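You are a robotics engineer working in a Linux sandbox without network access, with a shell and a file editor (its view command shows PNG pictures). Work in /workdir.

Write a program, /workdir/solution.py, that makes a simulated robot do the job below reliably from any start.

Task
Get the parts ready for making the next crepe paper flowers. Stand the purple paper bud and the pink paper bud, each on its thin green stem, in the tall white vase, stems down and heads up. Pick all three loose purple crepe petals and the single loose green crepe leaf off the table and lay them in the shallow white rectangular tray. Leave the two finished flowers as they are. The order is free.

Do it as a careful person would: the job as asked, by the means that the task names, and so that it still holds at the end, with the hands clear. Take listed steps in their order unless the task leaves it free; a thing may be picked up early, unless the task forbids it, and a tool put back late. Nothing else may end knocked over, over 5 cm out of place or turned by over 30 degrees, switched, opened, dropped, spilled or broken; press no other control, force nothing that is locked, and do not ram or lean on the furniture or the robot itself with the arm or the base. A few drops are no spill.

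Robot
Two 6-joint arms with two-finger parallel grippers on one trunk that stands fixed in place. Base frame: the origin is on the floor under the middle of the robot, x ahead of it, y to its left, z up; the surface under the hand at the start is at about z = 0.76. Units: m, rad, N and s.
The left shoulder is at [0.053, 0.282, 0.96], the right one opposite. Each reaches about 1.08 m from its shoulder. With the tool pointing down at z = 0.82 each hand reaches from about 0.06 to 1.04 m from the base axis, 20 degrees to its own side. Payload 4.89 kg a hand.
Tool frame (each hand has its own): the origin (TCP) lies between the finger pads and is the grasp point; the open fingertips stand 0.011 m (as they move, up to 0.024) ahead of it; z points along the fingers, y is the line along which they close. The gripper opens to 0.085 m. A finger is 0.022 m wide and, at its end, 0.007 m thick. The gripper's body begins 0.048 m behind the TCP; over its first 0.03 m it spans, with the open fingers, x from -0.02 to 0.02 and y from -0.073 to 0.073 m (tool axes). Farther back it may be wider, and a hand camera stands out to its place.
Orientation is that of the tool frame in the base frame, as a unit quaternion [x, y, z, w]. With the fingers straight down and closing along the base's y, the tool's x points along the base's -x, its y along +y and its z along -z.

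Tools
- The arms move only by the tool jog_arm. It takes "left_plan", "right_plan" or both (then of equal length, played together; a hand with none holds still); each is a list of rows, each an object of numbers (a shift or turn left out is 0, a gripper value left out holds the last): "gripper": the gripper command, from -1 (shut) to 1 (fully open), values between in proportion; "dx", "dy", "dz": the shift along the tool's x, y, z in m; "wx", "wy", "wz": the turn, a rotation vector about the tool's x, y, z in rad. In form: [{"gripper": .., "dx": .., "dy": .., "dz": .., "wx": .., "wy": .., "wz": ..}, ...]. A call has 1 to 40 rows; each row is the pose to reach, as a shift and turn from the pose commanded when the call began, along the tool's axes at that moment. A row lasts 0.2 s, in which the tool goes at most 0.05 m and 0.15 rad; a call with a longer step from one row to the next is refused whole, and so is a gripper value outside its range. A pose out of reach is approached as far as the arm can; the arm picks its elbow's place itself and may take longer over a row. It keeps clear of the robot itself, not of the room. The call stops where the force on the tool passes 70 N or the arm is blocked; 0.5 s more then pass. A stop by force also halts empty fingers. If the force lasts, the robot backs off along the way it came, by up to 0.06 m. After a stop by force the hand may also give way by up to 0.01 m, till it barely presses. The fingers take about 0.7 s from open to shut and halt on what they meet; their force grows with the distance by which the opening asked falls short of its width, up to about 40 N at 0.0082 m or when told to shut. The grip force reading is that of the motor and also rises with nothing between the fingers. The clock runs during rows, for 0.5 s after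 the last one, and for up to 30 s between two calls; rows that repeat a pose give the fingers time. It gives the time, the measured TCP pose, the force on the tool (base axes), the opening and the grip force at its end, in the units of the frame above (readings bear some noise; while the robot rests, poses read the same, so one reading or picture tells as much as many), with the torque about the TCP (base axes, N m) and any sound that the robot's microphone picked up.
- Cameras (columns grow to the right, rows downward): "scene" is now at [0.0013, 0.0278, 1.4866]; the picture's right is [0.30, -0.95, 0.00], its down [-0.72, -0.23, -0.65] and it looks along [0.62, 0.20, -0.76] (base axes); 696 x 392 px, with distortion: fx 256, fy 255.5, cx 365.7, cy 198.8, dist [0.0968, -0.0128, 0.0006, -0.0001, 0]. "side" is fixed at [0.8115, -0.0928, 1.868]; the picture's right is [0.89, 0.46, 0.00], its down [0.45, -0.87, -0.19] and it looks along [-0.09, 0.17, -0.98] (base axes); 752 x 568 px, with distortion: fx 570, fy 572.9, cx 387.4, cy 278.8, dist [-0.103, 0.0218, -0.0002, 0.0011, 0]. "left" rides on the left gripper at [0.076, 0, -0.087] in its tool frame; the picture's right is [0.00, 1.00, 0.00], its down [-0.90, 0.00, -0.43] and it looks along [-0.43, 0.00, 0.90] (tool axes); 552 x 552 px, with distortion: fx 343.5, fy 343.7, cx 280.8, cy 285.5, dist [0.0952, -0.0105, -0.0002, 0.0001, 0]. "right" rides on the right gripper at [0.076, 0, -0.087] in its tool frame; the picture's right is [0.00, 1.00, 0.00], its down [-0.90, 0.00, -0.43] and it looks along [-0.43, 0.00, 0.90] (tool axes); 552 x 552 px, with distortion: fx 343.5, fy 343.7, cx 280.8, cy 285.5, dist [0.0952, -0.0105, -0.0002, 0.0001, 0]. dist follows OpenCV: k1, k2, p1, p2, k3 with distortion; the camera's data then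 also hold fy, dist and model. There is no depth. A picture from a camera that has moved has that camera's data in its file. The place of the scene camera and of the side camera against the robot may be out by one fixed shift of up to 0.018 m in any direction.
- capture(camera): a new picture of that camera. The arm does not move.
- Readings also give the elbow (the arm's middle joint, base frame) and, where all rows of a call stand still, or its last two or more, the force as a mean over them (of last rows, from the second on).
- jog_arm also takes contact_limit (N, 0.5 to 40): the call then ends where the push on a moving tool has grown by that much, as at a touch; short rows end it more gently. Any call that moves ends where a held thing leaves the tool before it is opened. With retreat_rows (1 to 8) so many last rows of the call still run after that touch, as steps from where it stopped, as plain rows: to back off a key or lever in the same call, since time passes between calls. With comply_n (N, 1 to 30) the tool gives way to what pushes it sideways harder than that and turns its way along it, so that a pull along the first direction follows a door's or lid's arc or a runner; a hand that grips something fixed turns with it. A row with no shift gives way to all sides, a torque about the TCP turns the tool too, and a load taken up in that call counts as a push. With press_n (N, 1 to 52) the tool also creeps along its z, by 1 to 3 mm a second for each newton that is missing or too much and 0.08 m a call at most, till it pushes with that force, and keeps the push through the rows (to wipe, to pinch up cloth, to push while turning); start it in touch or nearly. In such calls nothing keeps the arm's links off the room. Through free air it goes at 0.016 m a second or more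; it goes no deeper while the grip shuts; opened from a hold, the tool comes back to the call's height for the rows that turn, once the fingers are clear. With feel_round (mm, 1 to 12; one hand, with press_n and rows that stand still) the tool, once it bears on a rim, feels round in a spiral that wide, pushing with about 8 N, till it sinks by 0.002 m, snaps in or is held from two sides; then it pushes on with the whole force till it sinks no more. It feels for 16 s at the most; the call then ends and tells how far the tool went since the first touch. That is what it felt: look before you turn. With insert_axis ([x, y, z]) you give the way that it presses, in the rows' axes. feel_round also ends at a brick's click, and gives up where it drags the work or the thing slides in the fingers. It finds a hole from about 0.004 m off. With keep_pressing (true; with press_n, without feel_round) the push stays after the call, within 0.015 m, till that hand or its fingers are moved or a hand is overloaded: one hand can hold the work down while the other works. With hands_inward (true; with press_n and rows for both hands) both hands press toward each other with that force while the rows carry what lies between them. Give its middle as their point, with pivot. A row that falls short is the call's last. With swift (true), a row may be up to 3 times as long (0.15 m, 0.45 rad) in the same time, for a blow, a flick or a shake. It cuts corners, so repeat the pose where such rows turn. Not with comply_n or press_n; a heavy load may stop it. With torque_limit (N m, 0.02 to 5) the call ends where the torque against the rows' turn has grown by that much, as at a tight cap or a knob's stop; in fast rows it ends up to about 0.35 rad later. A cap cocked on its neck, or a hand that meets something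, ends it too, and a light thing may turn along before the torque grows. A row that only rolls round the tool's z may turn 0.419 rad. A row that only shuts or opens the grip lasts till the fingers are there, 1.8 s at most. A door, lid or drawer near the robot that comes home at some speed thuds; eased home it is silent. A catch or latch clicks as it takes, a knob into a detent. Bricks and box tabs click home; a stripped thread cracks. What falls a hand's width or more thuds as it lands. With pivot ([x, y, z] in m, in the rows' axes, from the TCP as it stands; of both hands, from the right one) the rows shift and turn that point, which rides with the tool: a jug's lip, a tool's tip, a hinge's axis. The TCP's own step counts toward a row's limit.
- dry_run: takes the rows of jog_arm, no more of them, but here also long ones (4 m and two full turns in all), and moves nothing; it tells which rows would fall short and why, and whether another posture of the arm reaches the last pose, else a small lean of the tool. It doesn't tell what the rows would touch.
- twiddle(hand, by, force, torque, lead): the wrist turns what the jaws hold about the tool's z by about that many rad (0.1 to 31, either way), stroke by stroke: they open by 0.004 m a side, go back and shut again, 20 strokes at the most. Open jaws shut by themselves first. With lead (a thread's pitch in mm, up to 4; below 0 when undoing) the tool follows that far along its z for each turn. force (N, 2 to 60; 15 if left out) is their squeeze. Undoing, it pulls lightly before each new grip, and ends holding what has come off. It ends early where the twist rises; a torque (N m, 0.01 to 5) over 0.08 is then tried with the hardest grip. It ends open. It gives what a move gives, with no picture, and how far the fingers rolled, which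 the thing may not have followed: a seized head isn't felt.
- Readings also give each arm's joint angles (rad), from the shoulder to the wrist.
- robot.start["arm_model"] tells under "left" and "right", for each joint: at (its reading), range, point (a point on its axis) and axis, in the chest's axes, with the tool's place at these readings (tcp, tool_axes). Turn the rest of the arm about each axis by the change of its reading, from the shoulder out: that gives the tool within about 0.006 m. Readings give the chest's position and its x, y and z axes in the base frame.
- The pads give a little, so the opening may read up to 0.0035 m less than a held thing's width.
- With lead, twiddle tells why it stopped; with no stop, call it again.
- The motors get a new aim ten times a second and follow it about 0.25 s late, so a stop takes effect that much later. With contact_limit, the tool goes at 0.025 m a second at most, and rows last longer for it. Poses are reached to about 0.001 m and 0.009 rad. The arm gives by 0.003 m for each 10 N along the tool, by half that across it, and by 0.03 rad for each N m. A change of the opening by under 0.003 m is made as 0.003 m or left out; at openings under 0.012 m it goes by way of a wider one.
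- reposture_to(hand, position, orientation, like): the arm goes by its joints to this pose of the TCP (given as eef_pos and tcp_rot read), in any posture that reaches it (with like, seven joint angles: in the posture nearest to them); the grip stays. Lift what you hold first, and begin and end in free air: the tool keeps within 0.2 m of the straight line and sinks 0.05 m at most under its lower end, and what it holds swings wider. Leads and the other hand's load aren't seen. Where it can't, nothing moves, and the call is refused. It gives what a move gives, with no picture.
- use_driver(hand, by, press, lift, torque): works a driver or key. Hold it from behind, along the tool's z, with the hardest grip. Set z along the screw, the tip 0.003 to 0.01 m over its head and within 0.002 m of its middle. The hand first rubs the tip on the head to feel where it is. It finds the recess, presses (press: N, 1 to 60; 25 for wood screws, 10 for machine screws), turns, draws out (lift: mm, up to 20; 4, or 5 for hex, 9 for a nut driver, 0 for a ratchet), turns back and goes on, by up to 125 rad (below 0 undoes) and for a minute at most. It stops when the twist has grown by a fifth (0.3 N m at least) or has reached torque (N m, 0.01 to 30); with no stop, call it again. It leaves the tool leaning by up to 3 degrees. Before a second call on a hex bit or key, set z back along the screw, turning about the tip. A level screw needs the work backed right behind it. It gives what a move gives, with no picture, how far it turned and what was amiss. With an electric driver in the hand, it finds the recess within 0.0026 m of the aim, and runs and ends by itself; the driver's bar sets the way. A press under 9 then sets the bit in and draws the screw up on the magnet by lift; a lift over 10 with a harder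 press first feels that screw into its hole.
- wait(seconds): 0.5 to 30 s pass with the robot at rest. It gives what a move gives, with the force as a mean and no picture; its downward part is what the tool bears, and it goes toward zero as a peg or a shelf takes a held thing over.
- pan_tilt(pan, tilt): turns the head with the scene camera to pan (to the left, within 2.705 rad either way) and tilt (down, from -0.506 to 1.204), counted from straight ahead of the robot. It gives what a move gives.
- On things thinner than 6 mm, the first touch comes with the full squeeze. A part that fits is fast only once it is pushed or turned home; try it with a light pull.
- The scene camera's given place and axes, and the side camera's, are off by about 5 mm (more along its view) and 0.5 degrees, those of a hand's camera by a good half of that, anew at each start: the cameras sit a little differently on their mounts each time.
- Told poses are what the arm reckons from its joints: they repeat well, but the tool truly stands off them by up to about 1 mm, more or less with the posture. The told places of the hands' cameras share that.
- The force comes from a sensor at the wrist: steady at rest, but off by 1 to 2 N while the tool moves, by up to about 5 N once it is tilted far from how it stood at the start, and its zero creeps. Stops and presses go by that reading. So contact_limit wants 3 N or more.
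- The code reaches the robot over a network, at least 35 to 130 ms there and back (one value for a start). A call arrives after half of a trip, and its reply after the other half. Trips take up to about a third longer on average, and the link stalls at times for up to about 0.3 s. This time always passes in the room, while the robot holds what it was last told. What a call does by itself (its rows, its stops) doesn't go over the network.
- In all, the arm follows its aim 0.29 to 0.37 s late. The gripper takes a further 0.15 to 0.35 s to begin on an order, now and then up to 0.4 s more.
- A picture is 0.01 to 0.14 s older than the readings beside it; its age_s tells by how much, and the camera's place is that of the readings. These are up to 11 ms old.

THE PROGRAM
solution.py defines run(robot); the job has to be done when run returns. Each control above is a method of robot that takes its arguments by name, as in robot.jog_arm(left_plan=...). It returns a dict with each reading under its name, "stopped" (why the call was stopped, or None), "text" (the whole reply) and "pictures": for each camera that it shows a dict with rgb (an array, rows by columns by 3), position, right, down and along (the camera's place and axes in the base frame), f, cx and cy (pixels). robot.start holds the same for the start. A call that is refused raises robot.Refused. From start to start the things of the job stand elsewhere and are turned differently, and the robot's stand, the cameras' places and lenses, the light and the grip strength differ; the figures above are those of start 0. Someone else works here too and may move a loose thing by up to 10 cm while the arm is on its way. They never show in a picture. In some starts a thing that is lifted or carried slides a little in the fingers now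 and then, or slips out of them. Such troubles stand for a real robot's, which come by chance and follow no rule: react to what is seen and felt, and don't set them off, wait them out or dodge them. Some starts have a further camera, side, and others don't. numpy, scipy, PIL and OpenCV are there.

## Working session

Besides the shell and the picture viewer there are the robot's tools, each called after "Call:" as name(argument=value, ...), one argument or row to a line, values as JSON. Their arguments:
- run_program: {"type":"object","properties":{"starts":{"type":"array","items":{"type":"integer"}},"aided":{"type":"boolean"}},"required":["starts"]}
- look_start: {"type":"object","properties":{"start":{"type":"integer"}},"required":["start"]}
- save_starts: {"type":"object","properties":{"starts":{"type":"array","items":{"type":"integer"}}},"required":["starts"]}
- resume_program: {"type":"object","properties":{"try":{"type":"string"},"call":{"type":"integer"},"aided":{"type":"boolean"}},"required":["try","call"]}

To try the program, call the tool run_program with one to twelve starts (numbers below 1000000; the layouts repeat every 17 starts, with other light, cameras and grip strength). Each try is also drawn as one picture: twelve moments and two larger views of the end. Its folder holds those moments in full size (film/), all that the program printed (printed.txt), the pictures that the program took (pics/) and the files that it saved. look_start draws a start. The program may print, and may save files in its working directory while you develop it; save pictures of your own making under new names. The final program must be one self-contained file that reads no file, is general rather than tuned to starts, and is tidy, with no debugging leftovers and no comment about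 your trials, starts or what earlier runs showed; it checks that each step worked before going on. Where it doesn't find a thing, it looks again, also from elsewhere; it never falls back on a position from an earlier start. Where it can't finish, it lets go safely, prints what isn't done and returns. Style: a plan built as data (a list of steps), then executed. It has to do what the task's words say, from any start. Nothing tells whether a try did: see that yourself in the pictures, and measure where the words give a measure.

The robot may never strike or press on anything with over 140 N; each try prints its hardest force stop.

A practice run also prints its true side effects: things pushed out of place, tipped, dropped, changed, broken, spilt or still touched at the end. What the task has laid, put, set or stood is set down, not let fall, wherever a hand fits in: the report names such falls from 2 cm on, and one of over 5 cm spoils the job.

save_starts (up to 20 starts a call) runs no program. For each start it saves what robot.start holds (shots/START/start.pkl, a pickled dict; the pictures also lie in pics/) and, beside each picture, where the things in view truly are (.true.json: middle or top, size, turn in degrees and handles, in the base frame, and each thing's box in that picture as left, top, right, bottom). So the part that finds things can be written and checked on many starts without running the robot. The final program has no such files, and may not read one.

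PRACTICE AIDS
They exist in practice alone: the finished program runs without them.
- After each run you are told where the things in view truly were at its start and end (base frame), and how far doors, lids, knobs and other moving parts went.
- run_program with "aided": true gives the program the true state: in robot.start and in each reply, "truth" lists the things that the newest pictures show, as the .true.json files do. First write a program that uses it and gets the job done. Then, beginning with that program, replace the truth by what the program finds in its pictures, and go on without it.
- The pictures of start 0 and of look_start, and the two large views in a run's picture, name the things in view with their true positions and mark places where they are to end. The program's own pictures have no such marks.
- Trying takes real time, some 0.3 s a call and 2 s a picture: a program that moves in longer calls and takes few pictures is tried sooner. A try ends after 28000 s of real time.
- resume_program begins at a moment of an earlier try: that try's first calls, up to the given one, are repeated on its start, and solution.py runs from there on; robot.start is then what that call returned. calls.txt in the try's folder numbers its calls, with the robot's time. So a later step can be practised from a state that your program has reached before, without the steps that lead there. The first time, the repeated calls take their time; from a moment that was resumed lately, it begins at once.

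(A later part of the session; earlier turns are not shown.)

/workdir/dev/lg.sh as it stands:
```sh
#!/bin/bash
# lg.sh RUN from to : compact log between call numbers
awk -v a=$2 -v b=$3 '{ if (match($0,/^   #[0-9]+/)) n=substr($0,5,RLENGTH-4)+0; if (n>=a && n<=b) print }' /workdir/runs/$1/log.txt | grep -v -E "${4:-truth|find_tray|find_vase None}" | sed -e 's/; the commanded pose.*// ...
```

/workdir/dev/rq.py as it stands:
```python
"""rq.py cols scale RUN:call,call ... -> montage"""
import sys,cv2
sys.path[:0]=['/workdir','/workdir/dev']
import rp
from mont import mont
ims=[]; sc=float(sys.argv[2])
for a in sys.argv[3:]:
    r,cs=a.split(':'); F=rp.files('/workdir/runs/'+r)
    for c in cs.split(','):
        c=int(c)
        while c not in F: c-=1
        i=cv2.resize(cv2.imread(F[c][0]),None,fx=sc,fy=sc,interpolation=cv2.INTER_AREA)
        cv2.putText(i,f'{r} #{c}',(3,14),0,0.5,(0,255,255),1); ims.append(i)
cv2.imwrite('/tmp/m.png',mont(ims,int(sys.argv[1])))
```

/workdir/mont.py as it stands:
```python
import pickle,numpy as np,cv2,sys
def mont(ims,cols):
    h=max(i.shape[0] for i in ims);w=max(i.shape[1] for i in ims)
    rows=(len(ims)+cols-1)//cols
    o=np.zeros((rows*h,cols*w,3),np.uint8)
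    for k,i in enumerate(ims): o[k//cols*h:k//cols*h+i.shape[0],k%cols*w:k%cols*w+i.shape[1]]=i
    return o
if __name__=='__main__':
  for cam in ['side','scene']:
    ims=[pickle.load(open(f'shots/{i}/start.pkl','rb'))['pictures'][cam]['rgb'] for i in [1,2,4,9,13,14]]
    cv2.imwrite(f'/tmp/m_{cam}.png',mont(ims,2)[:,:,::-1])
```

Call:
run_program(
  starts=[0,2,5,7,11,12],
  aided=true,
)

```text
start 0: the program ran to its end; ended at 251 s after 165 calls; force stops 3, the hardest at 99 N; side effects: none; picture: runs/016_start0/film.png
truly, at the start (base frame, m): paper bud middle [0.934, 0.126, 0.767], turned -88.0 degrees; tall vase middle [0.99, -0.079, 0.855], turned -103.0 degrees; paper bud middle [0.975, 0.131, 0.767], turned -91.0 degrees; crepe petal middle [0.887, -0.214, 0.761], its own corners [[0.874, -0.189, 0.762], [0.868, -0.229, 0.762], [0.903, -0.233, 0.762], [0.905, -0.192, 0.762]], 100% lying open; petal tray middle [0.484, 0.07, 0.771], turned -147.0 degrees; crepe petal middle [0.717, 0.032, 0.761], its own corners [[0.691, 0.021, 0.762], [0.731, 0.011, 0.762], [0.737, 0.047, 0.762], [0.696, 0.052, 0.761]], 100% lying open; crepe petal middle [0.813, 0.156, 0.761], its own corners [[0.791, 0.138, 0.762], [0.831, 0.14, 0.762], [0.828, 0.175, 0.762], [0.788, 0.17, 0.761]], 100% lying open; crepe leaf middle [0.65, -0.25, 0.762], its own corners [[0.607, -0.264, 0.76], [0.681, -0.263, 0.76], [0.68, -0.236, 0.766], [0.607, -0.24, 0.766]], 100% lying open
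truly, at the end (base frame, m): paper bud middle [0.934, 0.126, 0.767], turned -88.0 degrees; tall vase middle [0.99, -0.079, 0.855], turned -103.0 degrees; paper bud middle [0.975, 0.131, 0.767], turned -91.0 degrees; crepe petal middle [0.887, -0.214, 0.761], its own corners [[0.874, -0.189, 0.762], [0.868, -0.229, 0.762], [0.903, -0.233, 0.762], [0.905, -0.192, 0.762]], 100% lying open; petal tray middle [0.484, 0.07, 0.771], turned -147.0 degrees; crepe petal middle [0.716, 0.023, 0.771], its own corners [[0.693, 0.008, 0.771], [0.733, 0.012, 0.761], [0.731, 0.035, 0.761], [0.692, 0.035, 0.771]], 81% lying open; crepe petal middle [0.834, 0.136, 0.77], its own corners [[0.808, 0.132, 0.764], [0.846, 0.12, 0.764], [0.855, 0.14, 0.763], [0.817, 0.157, 0.764]], 87% lying open; crepe leaf middle [0.653, -0.241, 0.764], its own corners [[0.611, -0.254, 0.762], [0.684, -0.251, 0.768], [0.684, -0.23, 0.77], [0.61, -0.23, 0.766]], 100% lying open; magenta paper flower middle [1.056, -0.324, 0.793], turned -90.0 degrees; pink paper flower middle [1.075, -0.261, 0.792], turned -90.0 degrees; glue gun middle [0.863, -0.488, 0.821], turned -90.0 degrees; glue gun trigger middle [0.88, -0.488, 0.795], turned to -0.0 degrees (shut 0.0, open 18.0)
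truly, parts that move: glue gun switch turns from -12 (shut) to 12 (open) degrees: -12 at the start, -12 to -12 on the way, -12 at the end; glue gun trigger turns from 0 (shut) to 18 (open) degrees: -0 at the start, -0 to -0 on the way, -0 at the end; wire stand turns from 0 (shut) to 95 (open) degrees: 0.1 at the start, 0.1 to 0.1 on the way, 0.1 at the end; pliers handle turns from 0 (shut) to 24 (open) degrees: 12 at the start, 12 to 12 on the way, 12 at the end
petal 6,9 | d0.2 | down#37 c[37  0 22] o1.0 | gap 0.008 | lost | laid o0.91
petal 6,7 | d5.2 | down#53 c[44  0 13] o0.91 | gap 0.0076 | lost | laid o0.86
petal 6,5 | d6.0 | down#69 c[45  1 13] o0.86 | gap 0.0041 | lost | laid o0.87
petal -4,0 | d-0.0 | down#85 c[47  1 22] o1.0 | gap 0.0013 | HELD#90 c[44 -5  9] o0.63 | laid o0.87
petal -4,0 | d3.0 | down#105 c[50  2 13] o0.87 | gap 0.0 | the left hand did not get to its place (stopped in row 4 (le | Failed('the left hand did not get to its place (stopped in row 4 (left hand): the force on the tool passed its limit at 98 N (the readings are from after the stop); the commanded pose is now the measured one)')
petal -2,0 | d6.2 | down#117 c[48 -1 13] o0.86 | gap 0.0008 | the left hand did not get to its place (stopped in row 5 (le | laid o0.81
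leaf 2,0 | down#132 c[75  1 21] o1.0 | gap 0.0013 | HELD#137 c[73  1  7] o0.41 | laid o1.0
leaf 6,0 | down#153 c[73  1 21] o1.0 | gap 0.0015 | HELD#158 c[70 -5 10] o1.0 | laid o1.0

start 2: the program ran to its end; ended at 215 s after 159 calls; force stops 0; side effects: none; picture: runs/016_start2/film.png
truly, at the start (base frame, m): paper bud middle [0.884, 0.026, 0.767], turned -88.0 degrees; tall vase middle [0.735, -0.237, 0.855], turned -89.0 degrees; paper bud middle [0.925, 0.031, 0.767], turned -91.0 degrees; crepe petal middle [0.837, -0.314, 0.761], its own corners [[0.824, -0.289, 0.762], [0.818, -0.329, 0.762], [0.853, -0.333, 0.762], [0.855, -0.292, 0.762]], 100% lying open; petal tray middle [0.475, -0.082, 0.771], turned -18.0 degrees; crepe petal middle [0.667, -0.068, 0.761], its own corners [[0.641, -0.079, 0.762], [0.681, -0.089, 0.762], [0.687, -0.053, 0.762], [0.646, -0.048, 0.761]], 100% lying open; crepe petal middle [0.763, 0.056, 0.761], its own corners [[0.741, 0.038, 0.762], [0.781, 0.04, 0.762], [0.778, 0.075, 0.762], [0.738, 0.07, 0.761]], 100% lying open; crepe leaf middle [0.6, -0.35, 0.762], its own corners [[0.557, -0.364, 0.76], [0.631, -0.363, 0.76], [0.63, -0.336, 0.766], [0.557, -0.34, 0.766]], 100% lying open
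truly, at the end (base frame, m): paper bud middle [0.884, 0.026, 0.767], turned -88.0 degrees; tall vase middle [0.735, -0.237, 0.855], turned -89.0 degrees; paper bud middle [0.925, 0.031, 0.767], turned -91.0 degrees; crepe petal middle [0.837, -0.314, 0.761], its own corners [[0.824, -0.289, 0.762], [0.818, -0.329, 0.762], [0.853, -0.333, 0.762], [0.855, -0.292, 0.762]], 100% lying open; petal tray middle [0.475, -0.082, 0.771], turned -18.0 degrees; crepe petal middle [0.707, -0.074, 0.774], its own corners [[0.683, -0.076, 0.767], [0.724, -0.081, 0.764], [0.724, -0.073, 0.764], [0.685, -0.065, 0.767]], 43% lying open; crepe petal middle [0.763, 0.053, 0.765], its own corners [[0.745, 0.032, 0.762], [0.784, 0.042, 0.762], [0.776, 0.073, 0.762], [0.736, 0.062, 0.762]], 100% lying open; crepe leaf middle [0.601, -0.346, 0.764], its own corners [[0.56, -0.363, 0.761], [0.633, -0.354, 0.765], [0.63, -0.331, 0.771], [0.557, -0.339, 0.766]], 100% lying open; glue gun switch middle [0.773, -0.572, 0.797], turned to -12.0 degrees (shut -12.0, open 12.0); magenta paper flower middle [1.006, -0.424, 0.793], turned -90.0 degrees; glue gun middle [0.813, -0.588, 0.821], turned -90.0 degrees; pink paper flower middle [1.025, -0.361, 0.792], turned -90.0 degrees; glue gun trigger middle [0.83, -0.588, 0.795], turned to -0.0 degrees (shut 0.0, open 18.0); wire stand middle [0.883, -0.588, 0.766], turned to 0.1 degrees (shut 0.0, open 95.0)
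truly, parts that move: glue gun switch turns from -12 (shut) to 12 (open) degrees: -12 at the start, -12 to -12 on the way, -12 at the end; glue gun trigger turns from 0 (shut) to 18 (open) degrees: -0 at the start, -0 to -0 on the way, -0 at the end; wire stand turns from 0 (shut) to 95 (open) degrees: 0.1 at the start, 0.1 to 0.1 on the way, 0.1 at the end
petal -4,0 | d0.7 | down#37 c[51 -1 22] o1.0 | gap 0.0 | lost | laid o1.0
petal -4,0 | d1.9 | down#53 c[52  0 22] o1.0 | gap 0.001 | HELD#58 c[51 -1 23] o0.96 | laid o1.0
petal -2,0 | d3.7 | down#73 c[51 -1 19] o1.0 | gap 0.0 | HELD#78 c[50  1 20] o1.0 | laid o1.0
petal 6,9 | d0.0 | down#95 c[36  0 22] o1.0 | gap 0.0056 | HELD#100 c[11  3 50] o0.17 | laid o0.43
petal 6,7 | Failed('the petal is no longer where it was')
petal 6,5 | Failed('the petal is no longer where it was')
leaf 2,0 | down#121 c[76 -1 21] o1.0 | gap 0.0018 | HELD#126 c[76 -4 19] o0.54 | laid o1.0
leaf 6,0 | down#145 c[72 -2 21] o1.0 | gap 0.0018 | HELD#150 c[ 69 -16  13] o1.0 | laid o1.0

start 5: the program ran to its end; ended at 251 s after 187 calls; force stops 1, the hardest at 70 N; side effects: none; picture: runs/016_start5/film.png
truly, at the start (base frame, m): paper bud middle [0.834, 0.176, 0.767], turned -88.0 degrees; tall vase middle [0.657, -0.103, 0.855], turned -37.0 degrees; paper bud middle [0.875, 0.181, 0.767], turned -91.0 degrees; crepe petal middle [0.787, -0.164, 0.761], its own corners [[0.774, -0.139, 0.762], [0.768, -0.179, 0.762], [0.803, -0.183, 0.762], [0.805, -0.142, 0.762]], 100% lying open; petal tray middle [0.417, 0.156, 0.771], turned -35.0 degrees; crepe petal middle [0.617, 0.082, 0.761], its own corners [[0.591, 0.07, 0.762], [0.631, 0.061, 0.762], [0.637, 0.097, 0.762], [0.596, 0.102, 0.761]], 100%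 lying open; crepe petal middle [0.713, 0.206, 0.761], its own corners [[0.691, 0.188, 0.762], [0.732, 0.189, 0.762], [0.728, 0.225, 0.762], [0.688, 0.22, 0.761]], 100% lying open; crepe leaf middle [0.55, -0.2, 0.762], its own corners [[0.507, -0.214, 0.76], [0.581, -0.214, 0.76], [0.58, -0.186, 0.766], [0.507, -0.19, 0.766]], 100% lying open
truly, at the end (base frame, m): paper bud middle [0.834, 0.176, 0.767], turned -88.0 degrees; tall vase middle [0.659, -0.094, 0.855], turned -42.0 degrees; paper bud middle [0.875, 0.181, 0.767], turned -91.0 degrees; crepe petal middle [0.787, -0.164, 0.761], its own corners [[0.774, -0.139, 0.762], [0.768, -0.179, 0.762], [0.803, -0.183, 0.762], [0.805, -0.142, 0.762]], 100% lying open; petal tray middle [0.417, 0.156, 0.771], turned -35.0 degrees; crepe petal middle [0.625, 0.082, 0.771], its own corners [[0.599, 0.076, 0.765], [0.64, 0.069, 0.763], [0.644, 0.088, 0.763], [0.605, 0.1, 0.765]], 79% lying open; crepe petal middle [0.716, 0.197, 0.765], its own corners [[0.699, 0.175, 0.762], [0.737, 0.187, 0.762], [0.728, 0.218, 0.761], [0.689, 0.205, 0.762]], 100% lying open; crepe leaf middle [0.55, -0.204, 0.763], its own corners [[0.509, -0.22, 0.76], [0.582, -0.215, 0.763], [0.58, -0.189, 0.769], [0.506, -0.196, 0.766]], 100% lying open; glue gun switch middle [0.723, -0.422, 0.797], turned to -12.0 degrees (shut -12.0, open 12.0); magenta paper flower middle [0.956, -0.274, 0.793], turned -90.0 degrees; pink paper flower middle [0.975, -0.211, 0.792], turned -90.0 degrees; glue gun middle [0.763, -0.438, 0.821], turned -90.0 degrees; glue gun trigger middle [0.78, -0.438, 0.795], turned to -0.0 degrees (shut 0.0, open 18.0); wire stand middle [0.833, -0.438, 0.766], turned to 0.1 degrees (shut 0.0, open 95.0)
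truly, parts that move: glue gun switch turns from -12 (shut) to 12 (open) degrees: -12 at the start, -12 to -12 on the way, -12 at the end; glue gun trigger turns from 0 (shut) to 18 (open) degrees: -0 at the start, -0 to -0 on the way, -0 at the end; top right bits cabinet drawer slides from 0 (shut) to 94 (open) mm: 0 at the start, 0 to 0 on the way, 0 at the end; wire stand turns from 0 (shut) to 95 (open) degrees: 0.1 at the start, 0.1 to 0.1 on the way, 0.1 at the end
petal -4,0 | d-0.7 | down#38 c[48  0 21] o1.0 | gap 0.0015 | HELD#43 c[45 -8  9] o0.91 | laid o1.0
petal -4,0 | d2.9 | down#59 c[50  0 18] o1.0 | gap 0.0 | HELD#64 c[50 -3 20] o0.96 | laid o1.0
petal -2,0 | d2.8 | down#80 c[49  0 18] o1.0 | gap 0.0004 | HELD#85 c[48 -2 19] o0.93 | laid o1.0
petal 6,9 | d-0.0 | down#102 c[38 -1 21] o1.0 | gap 0.0078 | HELD#107 c[14  1 53] o0.23 | laid o0.83
petal 6,7 | d5.4 | down#126 c[45 -1 12] o0.83 | gap 0.0078 | lost | laid o0.78
petal 6,5 | d7.9 | down#146 c[46 -1 11] o0.78 | gap 0.0056 | lost | laid o0.79
leaf 2,0 | Failed('the right hand did not get to its place (stopped in row 3 (right hand): the force on the tool passed its limit at 70 N (the readings are from after the stop); the commanded pose is now the measured one)')
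leaf 6,0 | down#173 c[75  1 22] o1.0 | gap 0.0011 | HELD#178 c[75 -5 23] o0.74 | laid o1.0

start 7: the program ran to its end; ended at 273 s after 194 calls; force stops 0; side effects: none; picture: runs/016_start7/film.png
truly, at the start (base frame, m): paper bud middle [0.934, 0.126, 0.767], turned -88.0 degrees; tall vase middle [0.791, -0.155, 0.855], turned 172.0 degrees; paper bud middle [0.975, 0.131, 0.767], turned -91.0 degrees; crepe petal middle [0.887, -0.214, 0.761], its own corners [[0.874, -0.189, 0.762], [0.868, -0.229, 0.762], [0.903, -0.233, 0.762], [0.905, -0.192, 0.762]], 100% lying open; petal tray middle [0.558, 0.065, 0.771], turned 111.0 degrees; crepe petal middle [0.717, 0.032, 0.761], its own corners [[0.691, 0.021, 0.762], [0.731, 0.011, 0.762], [0.737, 0.047, 0.762], [0.696, 0.052, 0.761]], 100% lying open; crepe petal middle [0.813, 0.156, 0.761], its own corners [[0.791, 0.138, 0.762], [0.831, 0.14, 0.762], [0.828, 0.175, 0.762], [0.788, 0.17, 0.761]], 100% lying open; crepe leaf middle [0.65, -0.25, 0.762], its own corners [[0.607, -0.264, 0.76], [0.681, -0.263, 0.76], [0.68, -0.236, 0.766], [0.607, -0.24, 0.766]], 100% lying open
truly, at the end (base frame, m): paper bud middle [0.934, 0.126, 0.767], turned -88.0 degrees; tall vase middle [0.791, -0.155, 0.855], turned 172.0 degrees; paper bud middle [0.975, 0.131, 0.767], turned -91.0 degrees; crepe petal middle [0.887, -0.214, 0.761], its own corners [[0.874, -0.189, 0.762], [0.868, -0.229, 0.762], [0.903, -0.233, 0.762], [0.905, -0.192, 0.762]], 100% lying open; petal tray middle [0.558, 0.065, 0.771], turned 111.0 degrees; crepe petal middle [0.709, 0.032, 0.765], its own corners [[0.732, 0.028, 0.76], [0.693, 0.02, 0.764], [0.692, 0.03, 0.777], [0.733, 0.03, 0.774]], 54%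 lying open; crepe petal middle [0.868, 0.184, 0.771], its own corners [[0.853, 0.16, 0.77], [0.885, 0.184, 0.762], [0.879, 0.194, 0.762], [0.84, 0.184, 0.77]], 64% lying open; crepe leaf middle [0.65, -0.249, 0.764], its own corners [[0.607, -0.259, 0.76], [0.68, -0.262, 0.767], [0.681, -0.241, 0.772], [0.608, -0.235, 0.767]], 98% lying open; glue gun switch middle [0.823, -0.472, 0.797], turned to -12.0 degrees (shut -12.0, open 12.0); magenta paper flower middle [1.056, -0.324, 0.793], turned -90.0 degrees; glue gun middle [0.863, -0.488, 0.821], turned -90.0 degrees; pink paper flower middle [1.075, -0.261, 0.792], turned -90.0 degrees; glue gun trigger middle [0.88, -0.488, 0.795], turned to -0.0 degrees (shut 0.0, open 18.0); wire stand middle [0.933, -0.488, 0.766], turned to 0.1 degrees (shut 0.0, open 95.0)
truly, parts that move: top right bits cabinet drawer slides from 0 (shut) to 94 (open) mm: 0 at the start, 0 to 0 on the way, 0 at the end; glue gun switch turns from -12 (shut) to 12 (open) degrees: -12 at the start, -12 to -12 on the way, -12 at the end; glue gun trigger turns from 0 (shut) to 18 (open) degrees: -0 at the start, -0 to -0 on the way, -0 at the end; wire stand turns from 0 (shut) to 95 (open) degrees: 0.1 at the start, 0.1 to 0.1 on the way, 0.1 at the end
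petal 2,6 | d1.2 | down#38 c[42 -1 22] o1.0 | gap 0.0056 | HELD#43 c[ 5  5 58] o0.18 | laid o0.62
petal 2,6 | d5.4 | down#58 c[46 -2 12] o0.62 | gap 0.0064 | lost | laid o0.62
petal 2,4 | d6.5 | down#74 c[47 -3 12] o0.62 | gap 0.0032 | lost | laid o0.64
petal 6,9 | d1.8 | down#91 c[37 -1 22] o1.0 | gap 0.0092 | lost | laid o0.84
petal 6,7 | d0.8 | down#111 c[38  0 18] o0.84 | gap 0.0075 | lost | laid o0.73
petal 6,5 | d1.2 | down#131 c[39 -1 18] o0.73 | gap 0.004 | HELD#136 c[40  2 19] o0.52 | laid o0.54
leaf 2,0 | down#156 c[77  1 21] o1.0 | gap 0.0012 | HELD#161 c[77 -6 22] o0.73 | laid o1.0
leaf 6,0 | down#180 c[71  1 19] o1.0 | gap 0.0016 | HELD#185 c[70  6  8] o0.96 | laid o0.98

start 11: the program ran to its end; ended at 245 s after 179 calls; force stops 0; side effects: none; picture: runs/016_start11/film.png
truly, at the start (base frame, m): paper bud middle [0.884, 0.026, 0.767], turned -88.0 degrees; tall vase middle [0.698, -0.195, 0.855], turned -32.0 degrees; paper bud middle [0.925, 0.031, 0.767], turned -91.0 degrees; crepe petal middle [0.837, -0.314, 0.761], its own corners [[0.824, -0.289, 0.762], [0.818, -0.329, 0.762], [0.853, -0.333, 0.762], [0.855, -0.292, 0.762]], 100% lying open; petal tray middle [0.502, 0.059, 0.771], turned 3.0 degrees; crepe petal middle [0.667, -0.068, 0.761], its own corners [[0.641, -0.079, 0.762], [0.681, -0.089, 0.762], [0.687, -0.053, 0.762], [0.646, -0.048, 0.761]], 100% lying open; crepe petal middle [0.763, 0.056, 0.761], its own corners [[0.741, 0.038, 0.762], [0.781, 0.04, 0.762], [0.778, 0.075, 0.762], [0.738, 0.07, 0.761]], 100% lying open; crepe leaf middle [0.6, -0.35, 0.762], its own corners [[0.557, -0.364, 0.76], [0.631, -0.363, 0.76], [0.63, -0.336, 0.766], [0.557, -0.34, 0.766]], 100% lying open
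truly, at the end (base frame, m): paper bud middle [0.884, 0.026, 0.767], turned -88.0 degrees; tall vase middle [0.698, -0.195, 0.855], turned -32.0 degrees; paper bud middle [0.925, 0.031, 0.767], turned -91.0 degrees; crepe petal middle [0.837, -0.314, 0.761], its own corners [[0.824, -0.289, 0.762], [0.818, -0.329, 0.762], [0.853, -0.333, 0.762], [0.855, -0.292, 0.762]], 100% lying open; petal tray middle [0.502, 0.059, 0.771], turned 3.0 degrees; crepe petal middle [0.688, -0.075, 0.773], its own corners [[0.708, -0.061, 0.766], [0.669, -0.073, 0.764], [0.675, -0.089, 0.764], [0.713, -0.074, 0.766]], 59% lying open; crepe petal middle [0.762, 0.051, 0.767], its own corners [[0.747, 0.028, 0.763], [0.784, 0.045, 0.762], [0.773, 0.071, 0.762], [0.735, 0.055, 0.763]], 98% lying open; crepe leaf middle [0.6, -0.345, 0.764], its own corners [[0.557, -0.356, 0.762], [0.631, -0.357, 0.765], [0.631, -0.334, 0.771], [0.557, -0.331, 0.765]], 100% lying open; glue gun switch middle [0.773, -0.572, 0.797], turned to -12.0 degrees (shut -12.0, open 12.0); magenta paper flower middle [1.006, -0.424, 0.793], turned -90.0 degrees; pink paper flower middle [1.025, -0.361, 0.792], turned -90.0 degrees; glue gun middle [0.813, -0.588, 0.821], turned -90.0 degrees; glue gun trigger middle [0.83, -0.588, 0.795], turned to -0.0 degrees (shut 0.0, open 18.0); wire stand middle [0.883, -0.588, 0.766], turned to 0.1 degrees (shut 0.0, open 95.0)
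truly, parts that move: glue gun switch turns from -12 (shut) to 12 (open) degrees: -12 at the start, -12 to -12 on the way, -12 at the end; glue gun trigger turns from 0 (shut) to 18 (open) degrees: -0 at the start, -0 to -0 on the way, -0 at the end; wire stand turns from 0 (shut) to 95 (open) degrees: 0.1 at the start, 0.1 to 0.1 on the way, 0.1 at the end
petal -4,0 | d0.2 | down#37 c[49  1 22] o1.0 | gap 0.0013 | HELD#42 c[47 -3 14] o0.99 | laid o1.0
petal -4,0 | d2.2 | down#57 c[49  1 19] o1.0 | gap 0.0016 | HELD#62 c[49 -1 16] o0.94 | laid o1.0
petal -2,0 | d1.8 | down#77 c[48  2 17] o1.0 | gap 0.0013 | HELD#82 c[48 -2 14] o0.82 | laid o0.98
petal 6,9 | d0.6 | down#99 c[38  0 22] o1.0 | gap 0.0079 | lost | laid o0.88
petal 6,7 | d3.0 | down#119 c[43  1 13] o0.88 | gap 0.0052 | lost | laid o0.59
petal 6,5 | Failed('the petal is no longer where it was')
leaf 2,0 | down#141 c[79 -1 21] o1.0 | gap 0.0004 | HELD#146 c[79  3 22] o0.76 | laid o1.0
leaf 6,0 | down#165 c[71 -3 22] o1.0 | gap 0.0013 | HELD#170 c[70 -2 12] o0.95 | laid o1.0

start 12: the program ran to its end; ended at 245 s after 169 calls; force stops 0; side effects: none; picture: runs/016_start12/film.png
truly, at the start (base frame, m): paper bud middle [0.884, 0.076, 0.767], turned -88.0 degrees; tall vase middle [0.68, -0.151, 0.855], turned 149.0 degrees; paper bud middle [0.925, 0.081, 0.767], turned -91.0 degrees; crepe petal middle [0.837, -0.264, 0.761], its own corners [[0.824, -0.239, 0.762], [0.818, -0.279, 0.762], [0.853, -0.283, 0.762], [0.855, -0.242, 0.762]], 100% lying open; petal tray middle [0.427, 0.141, 0.771], turned 22.0 degrees; crepe petal middle [0.667, -0.018, 0.761], its own corners [[0.641, -0.03, 0.762], [0.681, -0.039, 0.762], [0.687, -0.003, 0.762], [0.646, 0.002, 0.761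]], 100% lying open; crepe petal middle [0.763, 0.106, 0.761], its own corners [[0.741, 0.088, 0.762], [0.781, 0.089, 0.762], [0.778, 0.125, 0.762], [0.738, 0.12, 0.761]], 100% lying open; crepe leaf middle [0.6, -0.3, 0.762], its own corners [[0.557, -0.314, 0.76], [0.631, -0.314, 0.76], [0.63, -0.286, 0.766], [0.556, -0.29, 0.766]], 100% lying open
truly, at the end (base frame, m): paper bud middle [0.884, 0.076, 0.767], turned -88.0 degrees; tall vase middle [0.68, -0.151, 0.855], turned 149.0 degrees; paper bud middle [0.925, 0.081, 0.767], turned -91.0 degrees; crepe petal middle [0.837, -0.264, 0.761], its own corners [[0.824, -0.239, 0.762], [0.818, -0.279, 0.762], [0.853, -0.283, 0.762], [0.855, -0.242, 0.762]], 100% lying open; petal tray middle [0.427, 0.141, 0.771], turned 22.0 degrees; crepe petal middle [0.595, 0.004, 0.771], its own corners [[0.606, -0.019, 0.764], [0.604, 0.022, 0.764], [0.583, 0.019, 0.764], [0.59, -0.021, 0.765]], 69% lying open; crepe petal middle [0.817, 0.11, 0.774], its own corners [[0.793, 0.102, 0.767], [0.834, 0.109, 0.764], [0.833, 0.114, 0.764], [0.792, 0.111, 0.767]], 37% lying open; crepe leaf middle [0.599, -0.296, 0.764], its own corners [[0.556, -0.307, 0.766], [0.63, -0.307, 0.772], [0.631, -0.285, 0.766], [0.557, -0.282, 0.761]], 100% lying open; magenta paper flower middle [1.006, -0.374, 0.793], turned -90.0 degrees; glue gun middle [0.813, -0.538, 0.821], turned -90.0 degrees; pink paper flower middle [1.025, -0.311, 0.792], turned -90.0 degrees; glue gun trigger middle [0.83, -0.538, 0.795], turned to -0.0 degrees (shut 0.0, open 18.0); wire stand middle [0.883, -0.538, 0.766], turned to 0.1 degrees (shut 0.0, open 95.0)
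truly, parts that move: glue gun trigger turns from 0 (shut) to 18 (open) degrees: -0 at the start, -0 to -0 on the way, -0 at the end; glue gun switch turns from -12 (shut) to 12 (open) degrees: -12 at the start, -12 to -12 on the way, -12 at the end; wire stand turns from 0 (shut) to 95 (open) degrees: 0.1 at the start, 0.1 to 0.1 on the way, 0.1 at the end; pliers handle turns from 0 (shut) to 24 (open) degrees: 12 at the start, 12 to 12 on the way, 12 at the end
petal 2,6 | d1.1 | down#37 c[43  0 22] o1.0 | gap 0.0044 | HELD#42 c[ 7  0 58] o0.16 | laid o0.37
petal 2,6 | Failed('the petal is no longer where it was')
petal 2,4 | Failed('the petal is no longer where it was')
petal -6,0 | d-1.0 | down#63 c[48  0 21] o1.0 | gap 0.0 | lost | laid o1.0
petal -3,0 | d0.8 | down#83 c[48 -1 18] o1.0 | gap 0.0011 | HELD#88 c[45  0  8] o0.45 | laid o0.69
petal -3,0 | d5.9 | down#107 c[53 -1 10] o0.69 | gap 0.0 | HELD#112 c[51 -3 11] o0.56 | laid o0.69
leaf 2,0 | down#131 c[77 -1 20] o1.0 | gap 0.0011 | HELD#136 c[77 -7 23] o0.72 | laid o1.0
leaf 6,0 | down#155 c[73  0 20] o1.0 | gap 0.0019 | HELD#160 c[71  7  7] o0.97 | laid o1.0
```

```bash
cd /workdir && dev/lg.sh 016_start0 98 124; echo; dev/lg.sh 016_start5 148 160
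```

```text
   #98 left 10 rows  t 151.4 [0.7047, -0.0275, 1.0429] gap 0.0853 F [-0.2, 0.2, 0.3] 
   #99 capture left
  = find_vase [ 0.988 -0.08   0.76 ] (0.0s)
  = look_closer [Piece([0.7131 0.0239],2deg,90x36), .] (0.2s)
   #100 left 14 rows  t 155.3 [0.7627, 0.0239, 0.8885] gap 0.0853 F [-0.3, 0.0, 1.2] 
   #101 capture left
   #102 left 1 rows  t 157.3 [0.7627, 0.024, 0.8886] gap 0.0364 F [0.0, 0.1, 0.5] 
>> land [., left, Pose([0.7654 0.0242 0.783 ],x[-1.   -0.03  0.  ],z[-0. -0. -1.])]
   #103 left 4 rows  t 158.8 [0.7658, 0.0249, 0.7993] gap 0.0364 F [-0.8, 0.1, 0.4] 
   #104 left 6 rows {'contact_limit': 3} t 160.8 [0.7657, 0.0233, 0.7828] gap 0.0364 F [-0.1, 0.1, 1.6] stopped in row 6 (left hand): touch
   #105 capture left
   #106 left 2 rows {'press_n': 4} t 163.1 [0.7659, 0.0252, 0.7838] gap 0.0 F [-1.3, 4.5, 4.5] 
>> lift [., left]
   #107 left 6 rows  t 164.7 [0.7655, 0.0255, 0.7862] gap 0.0 F [7.0, -3.1, -3.3] stopped in row 4 (left hand): the force on the tool passed its limit at 99 N (the readings are from after the stop)
>> lift [., left]
   #108 left 6 rows  t 166.4 [0.7655, 0.0256, 0.7864] gap 0.0 F [5.8, -1.1, -4.6] stopped in row 4 (left hand): the force on the tool passed its limit at 98 N (the readings are from after the stop)
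>> look_closer [., left, petal, Piece([0.7131 0.0239],2deg,90x36)]
   #109 left 3 rows  t 167.9 [0.7671, 0.0248, 0.8803] gap 0.0853 F [-0.3, -0.2, 0.4] 
   #110 left 14 rows  t 171.5 [0.7028, -0.0361, 1.0441] gap 0.0853 F [-0.1, -0.2, 0.5] 
   #111 capture left
  = look_closer [Piece([0.7116 0.0228],1deg,87x36), .] (0.2s)
   #112 left 14 rows  t 175.4 [0.7567, 0.0239, 0.8876] gap 0.0853 F [-0.6, 0.1, 0.3] 
   #113 capture left
   #114 left 1 rows  t 177.4 [0.7567, 0.024, 0.8877] gap 0.036 F [-0.3, -0.3, 0.5] 
>> land [., left, Pose([0.7636 0.0249 0.783 ],x[-1.   -0.02  0.  ],z[-0. -0. -1.])]
   #115 left 4 rows  t 179.0 [0.7647, 0.0256, 0.7986] gap 0.036 F [-0.6, 0.1, 0.3] 
   #116 left 6 rows {'contact_limit': 3} t 180.9 [0.7635, 0.0251, 0.7829] gap 0.036 F [-0.5, 0.2, 0.8] stopped in row 6 (left hand): touch
   #117 capture left
   #118 left 2 rows {'press_n': 4} t 183.0 [0.7634, 0.0249, 0.7838] gap 0.0008 F [-0.6, -0.5, 2.8] 
>> lift [., left]
   #119 left 6 rows  t 184.5 [0.7629, 0.0257, 0.8054] gap 0.0 F [1.2, 0.0, 4.5] stopped in row 5 (left hand): the force on the tool passed its limit at 81 N (the readings are from after the stop)
>> lift [., left]
   #120 left 6 rows  t 186.4 [0.7599, 0.025, 0.9012] gap 0.0 F [-0.4, -0.3, 0.2] 
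   #121 left 5 rows  t 188.3 [0.7634, -0.0092, 0.9607] gap 0.0853 F [-0.1, -0.2, 0.4] 
   #122 capture left
   #123 capture left
   #124 left 15 rows  t 192.5 [0.4185, 0.498, 1.2219] gap 0.0853 F [-0.5, 0.2, 0.3] 
>> look_closer [., right, leaf, Piece([ 0.6459 -0.2523],3deg,158x40)]

   #148 left 6 rows  t 202.5 [0.6639, 0.0734, 0.887] gap 0.0052 F [0.3, 0.4, -0.6] 
   #149 left 3 rows  t 203.9 [0.6641, 0.0732, 0.987] gap 0.0052 F [0.2, 0.4, -0.1] 
   #150 left 3 rows  t 205.2 [0.6635, 0.0732, 0.8872] gap 0.0052 F [0.1, 0.3, 0.3] 
   #151 capture left
   #152 left 2 rows  t 207.2 [0.6635, 0.1335, 0.887] gap 0.0851 F [0.3, 0.5, 0.2] 
   #153 left 3 rows  t 208.6 [0.7128, 0.0974, 0.9615] gap 0.0851 F [-0.8, 0.3, -0.1] 
   #154 left 2 rows  t 209.7 [0.6721, 0.0544, 0.9616] gap 0.0851 F [-0.1, 0.8, 0.3] 
   #155 capture left
   #156 capture left
   #157 left 1 rows  t 211.0 [0.6718, 0.054, 1.0] gap 0.0851 F [-0.6, 0.7, -0.5] 
   #158 left 13 rows  t 214.3 [0.4206, 0.5002, 1.219] gap 0.0851 F [0.3, -0.2, 0.2] 
>> look_closer [., right, leaf, Piece([ 0.5502 -0.2018],2deg,161x41)]
   #159 right 9 rows  t 216.9 [0.6053, -0.1779, 1.08] gap 0.0851 F [-0.2, -1.0, -0.6] 
   #160 right 1 rows  t 217.9 [0.6061, -0.1778, 1.0433] gap 0.0851 F [-0.3, -1.0, -0.2] 
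```

```bash
cd /workdir && dev/lg.sh 016_start5 158 170 'find_tray'| grep -v -E 'truth (crepe|paper|glue|mag|pink|wire|petal)'; python dev/rq.py 3 0.8 016_start0:101,105,111,113,117 016_start5:161
```

```text
   #158 left 13 rows  t 214.3 [0.4206, 0.5002, 1.219] gap 0.0851 F [0.3, -0.2, 0.2] 
>> look_closer [., right, leaf, Piece([ 0.5502 -0.2018],2deg,161x41)]
   #159 right 9 rows  t 216.9 [0.6053, -0.1779, 1.08] gap 0.0851 F [-0.2, -1.0, -0.6] 
   #160 right 1 rows  t 217.9 [0.6061, -0.1778, 1.0433] gap 0.0851 F [-0.3, -1.0, -0.2] 
   #161 capture right
        truth tall vase [0.657, -0.103, 0.855] {'yaw': -37.0, 'tilt': 0, 'foot_top_z': [0.76, 0.95]}
  = find_vase [ 0.657 -0.102  0.76 ] (0.1s)
  = look_closer [Piece([ 0.5504 -0.2005],2deg,161x39), .] (0.2s)
   #162 right 4 rows  t 219.7 [0.6293, -0.1965, 1.0002] gap 0.0851 F [-0.1, -0.6, -0.1] 
   #163 right 3 rows  t 221.1 [0.6291, -0.197, 0.9165] gap 0.0851 F [-1.3, -1.9, 2.2] stopped in row 3 (right hand): the force on the tool passed its limit at 70 N (the readings are from after the stop)
>> look_closer [., right, leaf, Piece([ 0.5504 -0.2005],2deg,161x39)]
   #164 right 2 rows  t 222.3 [0.629, -0.1968, 0.9995] gap 0.0851 F [-0.2, -0.5, -0.8] 
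   #165 right 4 rows  t 223.9 [0.6051, -0.1765, 1.0435] gap 0.0851 F [0.1, -1.1, -0.7] 
   #166 capture right
        truth tall vase [0.657, -0.103, 0.855] {'yaw': -37.0, 'tilt': 0, 'foot_top_z': [0.76, 0.95]}
  = find_vase [ 0.657 -0.103  0.76 ] (0.1s)
  = look_closer [Piece([ 0.5504 -0.2007],2deg,161x38), .] (0.2s)
   #167 right 4 rows  t 225.7 [0.6252, -0.1973, 1.0005] gap 0.0851 F [-0.6, -0.6, -0.2] 
   #168 right 3 rows  t 227.1 [0.6249, -0.1979, 0.8883] gap 0.0851 F [-0.9, -1.2, 1.9] 
   #169 capture right
        truth tall vase [0.658, -0.102, 0.855] {'yaw': -37.0, 'tilt': 1, 'foot_top_z': [0.76, 0.951]}
        truth crumpled paper scrap [1.017, -0.032, 0.772] {'yaw': 10.0, 'tilt': 0, 'foot_top_z': [0.764, 0.78]}
        truth crumpled paper scrap [1.035, -0.06, 0.772] {'yaw': -90.0, 'tilt': 0, 'foot_top_z': [0.764, 0.781]}
   #170 right 1 rows  t 228.9 [0.6249, -0.198, 0.8878] gap 0.0355 F [0.3, -0.8, 0.0] 
>> land [., right, Pose([ 0.625  -0.1975  0.783 ],x[-1.   -0.04  0.  ],z[-0. -0. -1.])]
```

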